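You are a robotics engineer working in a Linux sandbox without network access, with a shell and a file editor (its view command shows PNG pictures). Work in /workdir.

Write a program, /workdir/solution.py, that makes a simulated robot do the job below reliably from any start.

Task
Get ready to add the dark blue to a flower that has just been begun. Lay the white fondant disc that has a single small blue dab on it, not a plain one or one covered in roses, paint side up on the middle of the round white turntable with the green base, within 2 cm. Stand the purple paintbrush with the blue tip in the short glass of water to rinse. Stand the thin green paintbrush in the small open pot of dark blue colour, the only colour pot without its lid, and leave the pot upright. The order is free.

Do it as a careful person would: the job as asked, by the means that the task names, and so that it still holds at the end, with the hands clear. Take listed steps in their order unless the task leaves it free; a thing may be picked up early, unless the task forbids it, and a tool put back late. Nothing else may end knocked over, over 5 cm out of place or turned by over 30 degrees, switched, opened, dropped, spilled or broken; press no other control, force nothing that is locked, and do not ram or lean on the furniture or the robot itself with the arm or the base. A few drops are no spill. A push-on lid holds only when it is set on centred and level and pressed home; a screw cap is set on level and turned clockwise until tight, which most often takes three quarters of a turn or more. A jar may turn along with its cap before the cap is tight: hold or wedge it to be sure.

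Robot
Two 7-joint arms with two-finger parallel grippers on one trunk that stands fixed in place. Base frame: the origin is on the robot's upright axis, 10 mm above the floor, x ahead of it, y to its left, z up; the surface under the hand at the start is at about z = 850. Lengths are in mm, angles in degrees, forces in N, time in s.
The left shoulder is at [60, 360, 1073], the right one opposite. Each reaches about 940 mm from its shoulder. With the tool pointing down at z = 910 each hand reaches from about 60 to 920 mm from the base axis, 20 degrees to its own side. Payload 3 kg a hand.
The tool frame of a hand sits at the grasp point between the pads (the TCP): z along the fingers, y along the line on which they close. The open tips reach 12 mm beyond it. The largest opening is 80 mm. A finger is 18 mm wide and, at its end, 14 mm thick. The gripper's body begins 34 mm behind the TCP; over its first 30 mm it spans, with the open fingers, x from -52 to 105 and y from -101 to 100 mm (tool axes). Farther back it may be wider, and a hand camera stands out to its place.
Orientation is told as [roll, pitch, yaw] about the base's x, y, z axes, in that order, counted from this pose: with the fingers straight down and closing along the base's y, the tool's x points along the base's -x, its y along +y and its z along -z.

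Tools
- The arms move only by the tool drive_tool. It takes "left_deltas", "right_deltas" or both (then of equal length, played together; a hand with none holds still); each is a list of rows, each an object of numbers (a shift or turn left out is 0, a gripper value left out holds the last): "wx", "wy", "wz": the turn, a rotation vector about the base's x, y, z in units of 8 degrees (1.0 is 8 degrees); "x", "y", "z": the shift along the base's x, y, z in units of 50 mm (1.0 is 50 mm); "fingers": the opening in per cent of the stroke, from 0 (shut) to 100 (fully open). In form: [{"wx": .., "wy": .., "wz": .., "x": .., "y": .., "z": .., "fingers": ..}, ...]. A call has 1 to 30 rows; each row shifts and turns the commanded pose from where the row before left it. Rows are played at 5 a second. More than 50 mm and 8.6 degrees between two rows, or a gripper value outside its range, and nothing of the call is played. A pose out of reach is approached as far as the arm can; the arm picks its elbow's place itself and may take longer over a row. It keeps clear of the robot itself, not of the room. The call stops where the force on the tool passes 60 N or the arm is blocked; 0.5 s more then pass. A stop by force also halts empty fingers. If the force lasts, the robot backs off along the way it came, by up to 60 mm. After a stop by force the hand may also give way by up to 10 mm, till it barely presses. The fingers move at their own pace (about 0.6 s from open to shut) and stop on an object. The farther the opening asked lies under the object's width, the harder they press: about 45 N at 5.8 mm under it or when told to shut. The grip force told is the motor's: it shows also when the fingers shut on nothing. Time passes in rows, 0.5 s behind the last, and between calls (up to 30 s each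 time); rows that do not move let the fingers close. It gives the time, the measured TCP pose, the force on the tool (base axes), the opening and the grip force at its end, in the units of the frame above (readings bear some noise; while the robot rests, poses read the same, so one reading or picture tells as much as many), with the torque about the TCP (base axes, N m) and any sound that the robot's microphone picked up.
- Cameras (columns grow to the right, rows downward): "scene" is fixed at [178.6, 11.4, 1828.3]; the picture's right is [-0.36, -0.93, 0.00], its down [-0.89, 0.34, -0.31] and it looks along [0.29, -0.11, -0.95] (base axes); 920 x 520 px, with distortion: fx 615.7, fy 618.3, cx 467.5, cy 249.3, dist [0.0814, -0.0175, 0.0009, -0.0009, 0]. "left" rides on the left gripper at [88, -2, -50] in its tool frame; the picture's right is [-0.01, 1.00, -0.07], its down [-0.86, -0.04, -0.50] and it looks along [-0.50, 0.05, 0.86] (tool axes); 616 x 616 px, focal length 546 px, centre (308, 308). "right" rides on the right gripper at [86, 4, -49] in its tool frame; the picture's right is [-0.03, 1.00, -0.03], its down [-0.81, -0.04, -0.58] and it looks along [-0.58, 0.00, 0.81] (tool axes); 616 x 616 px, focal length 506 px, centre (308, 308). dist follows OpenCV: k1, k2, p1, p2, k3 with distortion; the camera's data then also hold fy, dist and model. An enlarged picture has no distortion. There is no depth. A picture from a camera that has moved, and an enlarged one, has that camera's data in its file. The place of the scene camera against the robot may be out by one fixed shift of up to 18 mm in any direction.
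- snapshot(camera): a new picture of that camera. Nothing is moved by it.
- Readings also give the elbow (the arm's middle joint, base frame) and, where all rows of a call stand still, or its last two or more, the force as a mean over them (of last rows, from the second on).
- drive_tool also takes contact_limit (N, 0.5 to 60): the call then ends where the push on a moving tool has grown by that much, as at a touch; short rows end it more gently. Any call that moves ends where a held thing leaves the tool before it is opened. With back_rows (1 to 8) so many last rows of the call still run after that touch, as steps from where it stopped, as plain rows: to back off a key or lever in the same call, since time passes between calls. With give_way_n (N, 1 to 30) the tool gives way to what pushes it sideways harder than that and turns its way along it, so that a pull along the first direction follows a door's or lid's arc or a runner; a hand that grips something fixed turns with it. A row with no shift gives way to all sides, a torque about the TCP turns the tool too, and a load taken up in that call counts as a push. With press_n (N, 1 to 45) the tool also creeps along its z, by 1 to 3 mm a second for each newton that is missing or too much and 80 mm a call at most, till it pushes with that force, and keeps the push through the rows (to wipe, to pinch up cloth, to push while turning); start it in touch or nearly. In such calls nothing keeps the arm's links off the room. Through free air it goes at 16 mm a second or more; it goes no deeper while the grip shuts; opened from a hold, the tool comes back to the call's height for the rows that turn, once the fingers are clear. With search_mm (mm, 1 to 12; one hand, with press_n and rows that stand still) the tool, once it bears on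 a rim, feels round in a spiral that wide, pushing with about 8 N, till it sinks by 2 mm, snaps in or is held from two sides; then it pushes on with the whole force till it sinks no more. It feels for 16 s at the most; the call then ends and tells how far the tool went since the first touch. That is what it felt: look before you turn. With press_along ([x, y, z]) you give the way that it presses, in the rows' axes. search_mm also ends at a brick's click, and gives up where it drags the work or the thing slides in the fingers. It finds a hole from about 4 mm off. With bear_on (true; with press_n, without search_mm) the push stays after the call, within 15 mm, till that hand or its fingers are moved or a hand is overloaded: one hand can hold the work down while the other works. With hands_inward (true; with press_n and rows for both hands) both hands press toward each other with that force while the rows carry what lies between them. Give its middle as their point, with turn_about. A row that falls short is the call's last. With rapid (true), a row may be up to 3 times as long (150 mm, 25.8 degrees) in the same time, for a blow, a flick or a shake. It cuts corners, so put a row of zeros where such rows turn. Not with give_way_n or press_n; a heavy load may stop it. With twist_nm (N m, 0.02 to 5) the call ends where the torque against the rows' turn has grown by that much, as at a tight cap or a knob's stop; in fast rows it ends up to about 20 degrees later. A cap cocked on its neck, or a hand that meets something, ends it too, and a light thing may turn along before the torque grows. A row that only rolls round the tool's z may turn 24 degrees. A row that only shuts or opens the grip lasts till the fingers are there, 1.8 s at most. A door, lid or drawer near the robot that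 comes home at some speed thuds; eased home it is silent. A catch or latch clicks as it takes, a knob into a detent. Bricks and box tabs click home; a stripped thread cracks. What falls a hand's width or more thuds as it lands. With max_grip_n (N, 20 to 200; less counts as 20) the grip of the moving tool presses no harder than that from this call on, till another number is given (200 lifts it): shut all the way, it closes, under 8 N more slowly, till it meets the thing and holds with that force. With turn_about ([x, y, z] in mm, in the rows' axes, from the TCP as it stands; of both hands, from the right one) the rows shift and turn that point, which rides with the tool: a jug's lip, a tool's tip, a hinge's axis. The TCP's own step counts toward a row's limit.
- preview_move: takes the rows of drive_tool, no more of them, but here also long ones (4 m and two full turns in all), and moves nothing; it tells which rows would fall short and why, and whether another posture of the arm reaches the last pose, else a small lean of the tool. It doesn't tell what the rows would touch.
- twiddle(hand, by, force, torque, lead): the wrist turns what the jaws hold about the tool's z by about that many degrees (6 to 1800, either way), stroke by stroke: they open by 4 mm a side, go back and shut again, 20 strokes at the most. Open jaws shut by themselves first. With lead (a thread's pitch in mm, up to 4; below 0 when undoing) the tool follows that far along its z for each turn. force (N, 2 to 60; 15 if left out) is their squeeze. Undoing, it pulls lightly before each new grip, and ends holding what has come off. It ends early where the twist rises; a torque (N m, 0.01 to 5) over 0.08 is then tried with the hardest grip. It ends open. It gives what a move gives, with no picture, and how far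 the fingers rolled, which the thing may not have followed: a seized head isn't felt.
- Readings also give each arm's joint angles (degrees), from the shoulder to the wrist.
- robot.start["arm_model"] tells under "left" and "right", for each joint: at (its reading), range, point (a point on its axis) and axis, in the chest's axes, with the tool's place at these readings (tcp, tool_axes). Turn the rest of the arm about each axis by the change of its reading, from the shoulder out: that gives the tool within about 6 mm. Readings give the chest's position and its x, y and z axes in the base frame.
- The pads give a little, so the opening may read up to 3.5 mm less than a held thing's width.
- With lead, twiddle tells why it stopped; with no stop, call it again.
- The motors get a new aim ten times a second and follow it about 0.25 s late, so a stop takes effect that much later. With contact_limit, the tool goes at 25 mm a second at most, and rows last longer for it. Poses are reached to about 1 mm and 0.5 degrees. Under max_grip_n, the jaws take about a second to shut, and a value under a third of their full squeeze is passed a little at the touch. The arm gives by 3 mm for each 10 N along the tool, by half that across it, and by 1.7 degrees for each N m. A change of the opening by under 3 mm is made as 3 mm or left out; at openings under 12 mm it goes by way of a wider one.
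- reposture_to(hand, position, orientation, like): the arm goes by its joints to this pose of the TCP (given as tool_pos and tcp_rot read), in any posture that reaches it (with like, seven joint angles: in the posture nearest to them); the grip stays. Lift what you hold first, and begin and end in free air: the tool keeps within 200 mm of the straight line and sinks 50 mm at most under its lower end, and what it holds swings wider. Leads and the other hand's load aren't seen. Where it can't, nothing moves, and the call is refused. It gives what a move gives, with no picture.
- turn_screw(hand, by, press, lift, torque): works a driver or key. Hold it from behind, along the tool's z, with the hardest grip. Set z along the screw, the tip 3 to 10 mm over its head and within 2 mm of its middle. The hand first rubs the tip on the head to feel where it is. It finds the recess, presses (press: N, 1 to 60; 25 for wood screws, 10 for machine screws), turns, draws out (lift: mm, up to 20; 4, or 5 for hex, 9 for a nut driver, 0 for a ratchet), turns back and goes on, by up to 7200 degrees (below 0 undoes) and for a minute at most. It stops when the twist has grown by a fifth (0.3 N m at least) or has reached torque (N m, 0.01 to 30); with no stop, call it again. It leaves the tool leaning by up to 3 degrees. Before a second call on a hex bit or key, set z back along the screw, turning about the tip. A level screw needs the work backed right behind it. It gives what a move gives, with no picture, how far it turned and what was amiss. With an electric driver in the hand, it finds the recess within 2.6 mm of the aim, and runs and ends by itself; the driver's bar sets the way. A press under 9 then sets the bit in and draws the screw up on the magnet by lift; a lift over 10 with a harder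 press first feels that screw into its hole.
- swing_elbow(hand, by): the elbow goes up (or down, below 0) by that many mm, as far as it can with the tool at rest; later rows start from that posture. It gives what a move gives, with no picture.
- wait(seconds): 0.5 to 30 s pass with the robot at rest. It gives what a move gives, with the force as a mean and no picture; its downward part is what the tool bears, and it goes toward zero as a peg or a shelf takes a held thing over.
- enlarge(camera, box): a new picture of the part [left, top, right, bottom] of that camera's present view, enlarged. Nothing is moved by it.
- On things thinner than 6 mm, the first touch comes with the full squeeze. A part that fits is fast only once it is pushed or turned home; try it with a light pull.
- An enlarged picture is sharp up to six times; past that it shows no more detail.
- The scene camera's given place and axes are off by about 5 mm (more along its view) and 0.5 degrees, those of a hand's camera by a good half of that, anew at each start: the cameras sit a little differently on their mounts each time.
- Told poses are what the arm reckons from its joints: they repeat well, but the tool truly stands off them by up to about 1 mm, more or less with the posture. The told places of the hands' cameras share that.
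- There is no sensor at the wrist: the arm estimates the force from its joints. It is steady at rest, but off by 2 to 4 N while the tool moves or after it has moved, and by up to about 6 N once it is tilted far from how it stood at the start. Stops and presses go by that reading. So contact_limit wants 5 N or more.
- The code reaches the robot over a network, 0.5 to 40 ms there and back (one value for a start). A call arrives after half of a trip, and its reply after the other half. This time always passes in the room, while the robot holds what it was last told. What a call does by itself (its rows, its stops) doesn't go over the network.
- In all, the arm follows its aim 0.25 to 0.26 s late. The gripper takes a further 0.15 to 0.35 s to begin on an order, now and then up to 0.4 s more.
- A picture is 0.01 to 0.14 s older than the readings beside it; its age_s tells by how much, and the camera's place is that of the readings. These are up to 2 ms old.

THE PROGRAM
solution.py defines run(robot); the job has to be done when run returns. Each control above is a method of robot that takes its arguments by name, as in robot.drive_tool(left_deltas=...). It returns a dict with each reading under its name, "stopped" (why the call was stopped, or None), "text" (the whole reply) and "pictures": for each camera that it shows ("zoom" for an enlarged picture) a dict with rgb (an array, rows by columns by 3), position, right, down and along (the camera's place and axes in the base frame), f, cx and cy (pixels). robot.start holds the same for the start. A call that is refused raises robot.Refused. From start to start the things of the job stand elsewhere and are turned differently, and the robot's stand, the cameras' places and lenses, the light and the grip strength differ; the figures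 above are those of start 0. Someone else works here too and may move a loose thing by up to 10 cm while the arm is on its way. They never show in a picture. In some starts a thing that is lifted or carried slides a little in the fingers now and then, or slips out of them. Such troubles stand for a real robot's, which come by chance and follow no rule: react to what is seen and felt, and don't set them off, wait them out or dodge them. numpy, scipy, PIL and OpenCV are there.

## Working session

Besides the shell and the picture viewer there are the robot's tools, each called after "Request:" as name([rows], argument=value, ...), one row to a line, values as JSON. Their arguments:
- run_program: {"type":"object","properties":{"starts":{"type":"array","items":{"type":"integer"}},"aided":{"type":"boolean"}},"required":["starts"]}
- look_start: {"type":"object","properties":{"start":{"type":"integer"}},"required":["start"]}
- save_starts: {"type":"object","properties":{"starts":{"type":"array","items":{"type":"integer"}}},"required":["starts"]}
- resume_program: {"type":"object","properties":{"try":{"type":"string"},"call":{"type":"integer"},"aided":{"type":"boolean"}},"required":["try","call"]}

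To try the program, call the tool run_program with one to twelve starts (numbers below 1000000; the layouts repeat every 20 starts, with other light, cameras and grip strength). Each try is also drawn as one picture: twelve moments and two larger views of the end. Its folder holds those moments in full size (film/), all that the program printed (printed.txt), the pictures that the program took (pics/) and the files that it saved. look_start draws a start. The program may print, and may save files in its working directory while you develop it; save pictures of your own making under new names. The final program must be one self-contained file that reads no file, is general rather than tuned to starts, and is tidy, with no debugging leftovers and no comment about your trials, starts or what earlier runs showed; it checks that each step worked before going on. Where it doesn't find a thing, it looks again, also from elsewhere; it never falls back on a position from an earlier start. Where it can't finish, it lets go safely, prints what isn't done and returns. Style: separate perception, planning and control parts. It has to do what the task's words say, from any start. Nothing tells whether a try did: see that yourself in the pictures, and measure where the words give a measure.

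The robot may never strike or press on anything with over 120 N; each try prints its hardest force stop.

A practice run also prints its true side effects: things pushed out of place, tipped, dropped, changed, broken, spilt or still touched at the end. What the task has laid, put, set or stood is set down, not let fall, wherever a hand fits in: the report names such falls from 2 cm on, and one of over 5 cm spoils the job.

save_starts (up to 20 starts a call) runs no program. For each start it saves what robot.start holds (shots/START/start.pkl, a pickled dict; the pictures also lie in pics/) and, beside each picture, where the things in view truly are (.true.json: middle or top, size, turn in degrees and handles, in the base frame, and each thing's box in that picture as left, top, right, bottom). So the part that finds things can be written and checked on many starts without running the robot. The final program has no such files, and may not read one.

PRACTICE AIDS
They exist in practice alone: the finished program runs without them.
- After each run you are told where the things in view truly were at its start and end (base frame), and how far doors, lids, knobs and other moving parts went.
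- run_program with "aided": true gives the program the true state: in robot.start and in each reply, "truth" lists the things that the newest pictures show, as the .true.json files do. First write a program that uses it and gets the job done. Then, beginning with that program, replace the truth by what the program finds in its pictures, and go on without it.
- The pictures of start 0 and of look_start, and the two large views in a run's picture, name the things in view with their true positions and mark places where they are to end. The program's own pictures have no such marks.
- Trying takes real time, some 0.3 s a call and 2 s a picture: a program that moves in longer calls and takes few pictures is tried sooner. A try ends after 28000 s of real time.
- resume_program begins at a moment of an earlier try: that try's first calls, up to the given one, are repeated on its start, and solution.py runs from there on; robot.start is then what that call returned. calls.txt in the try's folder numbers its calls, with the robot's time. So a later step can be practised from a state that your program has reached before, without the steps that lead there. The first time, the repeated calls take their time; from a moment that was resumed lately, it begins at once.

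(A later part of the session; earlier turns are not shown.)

```bash
cd /workdir && wc -l src/*.py && cat src/70_job.py
```

```text
   18 src/00_head.py
  131 src/10_geometry.py
  107 src/15_things.py
  194 src/20_view.py
  271 src/30_find.py
   88 src/35_checks.py
   79 src/40_arm.py
  355 src/50_plan.py
  107 src/60_control.py
  423 src/70_job.py
 1773 total

# =============================================================================
# The job
# =============================================================================

@dataclass
class Hold:
    """What the working hand holds, in its tool frame, and the pose in which it was taken."""
    grasp: Pose
    thing: object
    deliverable: bool
    ferrule: float = None   # of a brush: how long its ferrule looked at first


class Job:
    """One hand works at a time while the other rests."""

    TRIES = 7

    def __init__(self, robot):
        self.rig = Rig(robot)
        self.layout = Layout()
        self.hand = None
        self.hold = None
        self.last_view = None
        self.done = set()
        start = robot.start
        chest = Pose(np.array(start["chest position"], float), np.array(start["chest axes"], float).T)
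        self.arms = {hand: Arm(start["arm_model"][hand], chest) for hand in HANDS}
        self.first_views = {hand: self.rig.view(hand, start["pictures"][hand]) for hand in HANDS}
        self.planner = self.make_planner()

    def make_planner(self):
        views = {hand: self.rig.calibration.apply(view) for hand, view in self.first_views.items()}
        mounts = {hand: view.tool.inverse() @ view.pose for hand, view in views.items()}
        upper_sight = {hand: np.degrees(np.arctan2(view.middle[1], view.focal[1])) for hand, view in views.items()}
        return Planner(self.arms, mounts, upper_sight, self.layout)

    # ---- moving

    @property
    def pose(self):
        return self.rig.pose(self.hand)

    @property
    def held(self):
        return self.hold.thing if self.hold else None

    def move(self, *way, speed=60, guarded=False):
        self.rig.move(self.hand, self.arms[self.hand], way, speed, guarded)
        self.check_hold()

    def travel(self, end):
        way = self.planner.way(self.hand, self.pose, end, self.rig.opening(self.hand), self.held)
        self.move(*way, speed=120 if self.hold else 220)

    def use(self, hand):
        if self.hand not in (None, hand):
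            self.travel(self.planner.rest(self.hand))
        self.hand = hand

    def check_hold(self):
        """If the load has left the fingers, reckon it to lie below them."""
        if self.hold and (self.rig.grip_force(self.hand) < 0.8 or self.rig.opening(self.hand) < 2.5):
            lying = self.held.carried(self.hold.grasp)
            shift = at_height(self.pose.to_base(self.held.centre) - lying.centre, self.layout.table_z - lying.foot_z)
            self.layout.things[lying.kind] = lying.shifted(shift)
            self.hold = None
            raise Trouble(f"the {lying.kind.name} has left the fingers")

    def withdraw(self):
        """After trouble: note whether the load is still there, and rise clear of the table's things."""
        with suppress(Trouble):
            self.check_hold()
        if self.hand and self.pose.origin[2] < self.layout.table_z + 110:
            with suppress(Trouble):
                self.move(Pose(at_height(self.pose.origin, self.layout.table_z + 115), self.pose.axes))

    # ---- looking

    def own_view(self, past_load=True):
        view = self.rig.view(self.hand)
        if self.hold and past_load:
            outline = self.held.carried(self.hold.grasp).balls()[:, :3]
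            margins = box_corners([(-5, 5)] * 3 if isinstance(self.held, Brush) else [(-2, 2)] * 3)
            view.hide(self.pose.to_base(self.hold.grasp.to_local(outline)[:, None] + margins).reshape(-1, 3))
        return view

    def survey_views(self, variant):
        views = []
        for hand in [self.hand] if self.hold else HANDS:
            self.use(hand)
            for pose in self.planner.survey(hand, variant):
                with suppress(Trouble):
                    self.travel(pose)
                views.append(self.own_view())
        if not self.hold:
            self.use(None)
        return views + [self.rig.view("scene")]

    def survey(self):
        """Calibrate the cameras on the table and find everything on it."""
        for hand in sorted(HANDS, key=lambda hand: abs(self.rig.pose(hand).origin[1]), reverse=True):
            self.use(hand)
        self.use(None)
        views = self.survey_views(0)
        if not self.rig.calibration.fit(views):
            views += self.survey_views(1)
            if not self.rig.calibration.fit(views):
                raise Trouble("the views of the table do not agree")
        self.planner = self.make_planner()
        layout = self.layout
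        layout.table_z = self.rig.calibration.table_z
        for kind in itertools.chain(*DESTINATION.items()):
            for thing in find_in_all(views, kind, layout.table_z)[:1]:
                layout.things[kind] = thing
        others = [thing for kind in (PLAIN_DISC, *OTHER_BRUSHES) for thing in find_in_all(views, kind, layout.table_z)]
        layout.others = [other for other in others
                         if all(level_gap(other.centre, thing.centre) > 15 for thing in layout.things.values())]
        layout.set_relief(*relief(views, layout.table_z))

    def look_at(self, target, unlike=()):
        """A close view of a point, by the hand that is best placed for it."""
        choices = []
        for hand in [self.hand] if self.hold else HANDS:
            choice = self.planner.look(hand, self.rig.pose(hand), target, self.rig.opening(hand), self.held, unlike)
            choices.append(choice and replace(choice, cost=choice.cost + (hand != self.hand)))
        choice = cheapest(choices)
        if choice:
            self.use(choice.hand)
            self.travel(choice.pose)
        self.last_view = self.own_view() if choice else self.rig.view("scene")
        self.note_moves(self.last_view)
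        return self.last_view

    def note_moves(self, view):
        """Follow the tall things, should someone have moved them."""
        for kind in TALL:
            known = self.layout.things.get(kind)
            found = [thing for thing in find(view, kind, self.layout.table_z) if thing.score > 0.8]
            still_there = known and any(thing.same_as(known, 8) for thing in found)
            if found and not still_there and (not known or found[0].same_as(known, 130)):
                self.layout.things[kind] = found[0]

    def sightings(self, views, kind):
        """Things of that kind in the views; what can be carried may also lie on the turntable."""
        found = find_in_all(views, kind, self.layout.table_z)
        turntable = self.layout.things.get(TURNTABLE)
        if turntable and kind in DESTINATION:
            found = [thing for thing in find_in_all(views, kind, turntable.centre[2])
                     if level_gap(thing.centre, turntable.centre) < TURNTABLE.radius] + found
        return found

    def leads(self, kind):
        """Places worth a close look: where the thing was last seen, then what wider views turn up."""
        if kind in self.layout.things:
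            yield self.layout.things[kind]
        yield from self.sightings([self.rig.view("scene")], kind)[:2]
        for variant in (0, 1, 2):
            yield from self.sightings(self.survey_views(variant), kind)[:2]

    def locate(self, kind):
        """Find the thing anew, from close by and in the middle of the picture."""
        for lead in self.leads(kind):
            target, eyes = lead.centre, []
            for _ in range(3):
                view = self.look_at(target, eyes)
                found = self.sightings([view], kind)
                if not found:
                    eyes.append(view.pose.origin)
                    if len(eyes) == 2:
                        break
                    continue
                self.layout.things[kind] = thing = min(found, key=lambda thing: level_gap(thing.centre, target))
                if level_gap(thing.centre, target) < 30:
                    return thing
                target = thing.centre
        self.layout.things.pop(kind, None)
        raise Impossible(f"the {kind.name} is nowhere to be seen")

    # ---- taking

    def choose_grasp(self, thing):
        choice = self.planner.grasp_for(thing)
        if not choice:
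            raise Impossible(f"there is no clear way to take the {thing.kind.name}")
        return choice

    def offset_in_sight(self, thing):
        """How far the thing under the hand lies from where it is thought to."""
        view = self.own_view()
        for kind, tall in self.layout.things.items():
            if kind in TALL and kind not in self.layout.with_support(thing):
                view.hide(tall.balls()[:, :3])
        offset = disc_offset(view, thing) if thing.kind is DISC else BrushStrip(view, thing).offset()
        if offset is None or np.linalg.norm(offset) > 7:
            raise Trouble(f"the {thing.kind.name} is not under the hand")
        return offset

    def take(self, kind):
        """Find the thing, choose a grasp, pick it up and lift it off its support."""
        if DESTINATION[kind] not in self.layout.things:
            self.locate(DESTINATION[kind])
        likely = kind in self.layout.things and self.planner.grasp_for(self.layout.things[kind])
        if likely:
            self.use(likely.hand)
        thing = self.locate(kind)
        choice = self.choose_grasp(thing)
        self.use(choice.hand)
        try:
            self.hold = self.pick(thing, choice.pose, deliverable=bool(choice.outcome))
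        except Trouble:
            self.layout.failed_grasps.append(choice.pose)
            self.rig.release(self.hand, self.planner.opening_for(kind))
            raise
        del self.layout.things[kind]
        self.move(self.pose.shifted(20 * UP), speed=30)

    def pick(self, thing, grasp, deliverable):
        """Come down on the thing, making sure at each height that it still lies there, and grip it."""
        is_disc = thing.kind is DISC
        self.rig.set_opening(self.hand, self.planner.opening_for(thing.kind))
        self.travel(grasp.shifted(Planner.HOVER * UP))
        for height, speed in ((14, 25), (4, 10)):
            offset = self.offset_in_sight(thing)
            thing, grasp = thing.shifted(offset), grasp.shifted(offset)
            self.move(grasp.shifted(height * UP), speed=speed, guarded=True)
        self.rig.touch_down(self.hand, grasp.origin[2])
        self.rig.nudge(self.hand, up=-0.8 if is_disc else 0.4)
        held = thing.shifted(self.offset_in_sight(thing)).carried(self.pose.inverse())
        held, ferrule = self.grip_disc(held) if is_disc else self.grip_brush(held, collar_in_view=deliverable)
        return Hold(self.pose, held, deliverable, ferrule)

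    def grip_disc(self, disc):
        """Squeeze no farther than fondant springs back from."""
        self.rig.grip(self.hand, 2 * DISC.radius - FONDANT_GIVE, gently=True)
        if self.rig.grip_force(self.hand) < 2:
            raise Trouble("the fingers did not close on the disc")
        return replace(disc, centre=disc.centre * [1, 0, 1]), None

    def grip_brush(self, brush, collar_in_view):
        self.rig.grip(self.hand)
        if not 2.5 < self.rig.opening(self.hand) < 11:
            raise Trouble(f"the fingers did not close on the {brush.kind.name}")
        brush = replace(brush, collar=brush.collar * [1, 0, 1], way=unit(brush.way * [1, 0, 1]))
        if not collar_in_view:
            return brush, None
        trace = self.trace_in_hand(brush, 20)
        return brush.shifted(trace.slide * brush.way), trace.ferrule

    def trace_in_hand(self, held, reach):
        trace = BrushStrip(self.own_view(past_load=False), held.carried(self.pose)).trace(reach)
        if not trace:
            raise Trouble(f"the {held.kind.name} can't be made out in the fingers")
        return trace

    def review_brush(self):
        """Follow a slide of the brush through the fingers.  A turn in them shows in the ferrule's length."""
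        trace = self.trace_in_hand(self.held, 20)
        if trace.ferrule and self.hold.ferrule and abs(trace.ferrule - self.hold.ferrule) > 1.8:
            raise Trouble(f"the {self.held.kind.name} has turned in the fingers")
        self.hold.thing = self.held.shifted(trace.slide * self.held.way)

    def review_dipped_brush(self):
        """Inside a vessel the brush shows less well: follow only a small and distinct slide of its collar."""
        with suppress(Trouble):
            self.hold.thing = self.held.shifted(self.trace_in_hand(self.held, 5).slide * self.held.way)

    # ---- putting

    def lay(self, pose, place=None):
        """Set the held thing down flat, on the table or on a place whose rim is watched; let go and rise."""
        self.travel(pose.shifted(Planner.SKIM * UP))
        for height, speed in ((14, 25), (4, 10)):
            if place:
                self.check_rim(place, 0.12)
            self.move(pose.shifted(height * UP), speed=speed, guarded=True)
        self.rig.touch_down(self.hand, pose.origin[2])
        self.rig.nudge(self.hand, up=0.6)
        self.let_go(self.held.carried(self.pose))
        self.move(self.pose.shifted(Planner.HOVER * UP), speed=40)

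    def let_go(self, outcome):
        self.rig.release(self.hand, self.planner.opening_for(outcome.kind))
        self.hold = None
        self.layout.things[outcome.kind] = outcome

    def set_aside(self):
        choice = self.planner.set_aside(self.hand, self.hold.grasp, self.held)
        pose = choice.pose if choice else self.hold.grasp
        try:
            self.lay(pose)
        except Trouble:
            self.layout.bare = self.layout.bare[level_gap(self.layout.bare, pose.origin) > 90]
            raise

    def choose_delivery(self):
        choice = self.planner.delivery(self.hand, self.hold.grasp, self.held)
        if not choice:
            self.hold.deliverable = False
            raise Trouble(f"the {self.held.kind.name} has to be taken in another way")
        return choice

    def check_rim(self, place, least_seen):
        """Make sure that the place's rim shows where it should, if that share of it is in view from above."""
        view = self.own_view()
        from_above = view.pose.origin[2] > place.centre[2] + 30
        ring = from_above and fit_ring(view, place.kind, place.centre, reach=6, least_seen=least_seen)
        if ring and not (ring.score > 0.55 and ring.same_as(place, 6 + place.kind.radius / 30)):
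            raise Trouble(f"the {place.kind.name} is not where it was")

    def deliver_disc(self, look_first):
        turntable = self.locate(TURNTABLE) if look_first else self.layout.things[TURNTABLE]
        self.lay(self.choose_delivery().pose, turntable)

    def deliver_brush(self):
        vessel = self.locate(DESTINATION[self.held.kind])
        self.review_brush()
        outcome = self.choose_delivery().outcome
        towards = bearing(-outcome.way)
        self.travel(self.planner.inserted(self.held, vessel, towards)[0].shifted(20 * UP))
        way_in = [self.pose]
        try:
            for stage in range(len(Planner.STAGES[vessel.kind])):
                review = self.review_dipped_brush if stage > 1 else self.review_brush
                review()
                self.move(self.planner.inserted(self.held, vessel, towards)[stage], speed=20, guarded=True)
                way_in.append(self.pose)
                self.check_rim(vessel, 0.3)
        except Trouble:
            with suppress(Trouble):
                self.check_hold()
            with suppress(Trouble):
                self.move(*(way_in[::-1] if self.hold else [self.pose.backed(Planner.HOVER)]), speed=30)
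            raise
        self.let_go(outcome)
        self.move(self.pose.backed(Planner.HOVER), speed=50)

    # ---- checking

    def disc_on(self, turntable, views):
        discs = [disc for disc in find(views[-1], DISC, turntable.centre[2]) if disc.same_as(turntable, 12)]
        return discs[0] if discs else None

    def is_done(self, kind):
        """Whether the thing shows in its place, looked at from up to three sides."""
        place = self.locate(DESTINATION[kind])
        views = [self.last_view]
        while True:
            thing = self.disc_on(place, views) if kind is DISC else find_standing_brush(views, kind, place)
            if thing:
                self.layout.things[kind] = thing
            if thing or len(views) == 3:
                return bool(thing)
            views.append(self.look_at(place.centre, [view.pose.origin for view in views]))

    def may_be_done(self, kind):
        thing, place = self.layout.things.get(kind), self.layout.things.get(DESTINATION[kind])
        return bool(thing and place and level_gap(thing.centre, place.centre) < 70)

    # ---- the whole

    def carry(self, kind):
        """One try.  A thing that could not be delivered twice running is laid down to be taken anew."""
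        fresh = not self.hold
        if fresh:
            self.take(kind)
        deliverable, self.hold.deliverable = self.hold.deliverable, self.hold.deliverable and fresh
        if not deliverable:
            self.set_aside()
        elif kind is DISC:
            self.deliver_disc(look_first=not fresh)
        else:
            self.deliver_brush()

    def bring(self, kind):
        """Take the thing to its destination, unless it shows there already; try until it does."""
        self.done.discard(kind)
        for tries_left in range(self.TRIES, -1, -1):
            try:
                if self.may_be_done(kind) and self.is_done(kind):
                    self.done.add(kind)
                    break
                if tries_left:
                    self.carry(kind)
            except Trouble as trouble:
                print(f"{kind.name}: {trouble}")
                self.withdraw()
                if isinstance(trouble, Impossible):
                    break
        self.free_the_hand()

    def free_the_hand(self):
        for _ in range(self.TRIES):
            if self.hold:
                try:
                    self.set_aside()
                except Trouble:
                    self.withdraw()

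    def work(self):
        """Do each part, then go over them all once more, since a later part may have undone an earlier one."""
        self.survey()
        self.bring(DISC)
        brushes = self.planner.brush_order([PURPLE_BRUSH, GREEN_BRUSH])
        for kind in brushes + [DISC] + brushes:
            self.bring(kind)

    def stand_clear(self):
        self.free_the_hand()
        with suppress(Trouble):
            self.use(None)


def run(robot):
    job = Job(robot)
    try:
        job.work()
    except Exception as trouble:   # whatever went wrong, the load is still put down and the outcome told
        print(f"Stopped: {trouble}")
    job.stand_clear()
    for kind, place in DESTINATION.items():
        print(f"{'Done' if kind in job.done else 'Not done'}: {kind.name} to {place.name}")
```

```bash
cd /workdir && cat src/00_head.py && cat src/60_control.py
```

```text
"""Lay the dabbed fondant disc on the turntable, stand the purple brush in the
water glass and the green brush in the open colour pot.

Parts: geometry, perception (calibration and finding things), planning (arm
model, clearances, choice of grasps), control (moves and grips) and the job,
which looks, acts, checks and tries again.  Lengths are in mm, angles in degrees.
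"""
import itertools
from contextlib import suppress
from dataclasses import dataclass, field, replace
from functools import cached_property

import cv2
import numpy as np
from scipy import ndimage, optimize
from scipy.spatial import distance
from scipy.spatial.transform import Rotation


# =============================================================================
# Control
# =============================================================================

class Trouble(Exception):
    """A step did not work out."""


class Impossible(Trouble):
    """Trying the same again would not help."""


class Rig:
    """The robot's moves, grips and pictures, in terms of poses."""

    ROWS_PER_SECOND = 5
    TOUCH_FORCE = 6.0
    GUARD_FORCE = 9.0

    def __init__(self, robot):
        self.robot = robot
        self.reading = robot.start
        self.calibration = Calibration()

    def pose(self, hand):
        attitude = Rotation.from_euler("xyz", self.reading[hand + "_tcp_rot"], degrees=True).as_matrix()
        return Pose(np.array(self.reading[hand + "_tool_pos"], float), attitude @ TOOL_DOWN)

    def opening(self, hand):
        return self.reading[hand + "_gripper_width"]

    def grip_force(self, hand):
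        return self.reading[hand + "_finger_force"]

    def view(self, camera, picture=None):
        picture = picture or self.robot.snapshot(camera=camera)["pictures"][camera]
        hand = (self.pose(camera), self.opening(camera)) if camera in HANDS else ()
        return self.calibration.apply(View(camera, picture, *hand))

    def drive(self, hand, rows, **options):
        """Play the rows; tell why they stopped early, if they did."""
        for first in range(0, len(rows), 30):
            try:
                self.reading = self.robot.drive_tool(**{hand + "_deltas": rows[first:first + 30]}, **options)
            except self.robot.Refused as refusal:
                raise Trouble(f"a move was refused: {refusal}") from refusal
            if self.reading["stopped"]:
                return self.reading["stopped"]
        return None

    @staticmethod
    def rows_through(poses):
        steps = [np.r_[(b.origin - a.origin) / 50, turn_between(a.axes, b.axes) / 8] for a, b in zip(poses, poses[1:])]
        return [dict(zip(("x", "y", "z", "wx", "wy", "wz"), step.tolist())) for step in steps]

    def move(self, hand, arm, way, speed, guarded=False):
        """Go through the poses, easing in and out of each leg, and check the arrival."""
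        poses = [self.pose(hand)]
        for end in way:
            length, turning = np.linalg.norm(end.origin - poses[-1].origin), arm.turning(poses[-1], end)
            if length > 0.2 or turning > 0.3:
                count = int(max(length * self.ROWS_PER_SECOND / speed, turning / min(8.0, 2 + speed / 30))) + 1
                paces = np.r_[0.5, np.ones(count - 1), 0.5]
                poses += arm.between(poses[-1], end, np.cumsum(paces) / count)
        options = {"contact_limit": self.GUARD_FORCE} if guarded else {}
        stopped = self.drive(hand, self.rows_through(poses) + [{}], **options)
        now = self.pose(hand)
        if np.linalg.norm(now.origin - way[-1].origin) > 3.5 or np.linalg.norm(turn_between(now.axes, way[-1].axes)) > 2.5:
            raise Trouble(stopped or f"the {hand} hand fell short of its pose")

    def touch_down(self, hand, z):
        """Creep down until the fingers touch, at about that height of the tool.  An early touch has to repeat."""
        pace = 0.6
        over = self.pose(hand).origin[2] - z
        for attempt in range(3):
            count = max(1, int((over + 7) / pace))
            touched = self.drive(hand, [{"z": -pace / 50}] * count, contact_limit=self.TOUCH_FORCE)
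            before, over = over, self.pose(hand).origin[2] - z
            if over < -5.5 and not touched:
                raise Trouble("the fingers met nothing where a surface was expected")
            if over < 2 or (over < 5 and attempt and before - over < 0.4):
                return
        raise Trouble("the fingers met something on the way down")

    def nudge(self, hand, up):
        self.drive(hand, [{"z": up / 50}])

    def set_opening(self, hand, opening, **options):
        self.drive(hand, [{"fingers": float(np.clip(100 * opening / FULL_OPENING, 0, 100))}], **options)

    def grip(self, hand, opening=0.0, gently=False):
        """Close to that opening and wait for the jaws to come to rest."""
        self.set_opening(hand, opening, max_grip_n=20 if gently else 200)
        for _ in range(4):
            before = self.opening(hand)
            self.drive(hand, [{}])
            if abs(self.opening(hand) - before) < 0.35:
                return

    def release(self, hand, opening):
        for _ in range(3):
            self.set_opening(hand, opening)
            if self.opening(hand) > opening - 3:
                return
        raise Trouble(f"the {hand} fingers do not open")
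```

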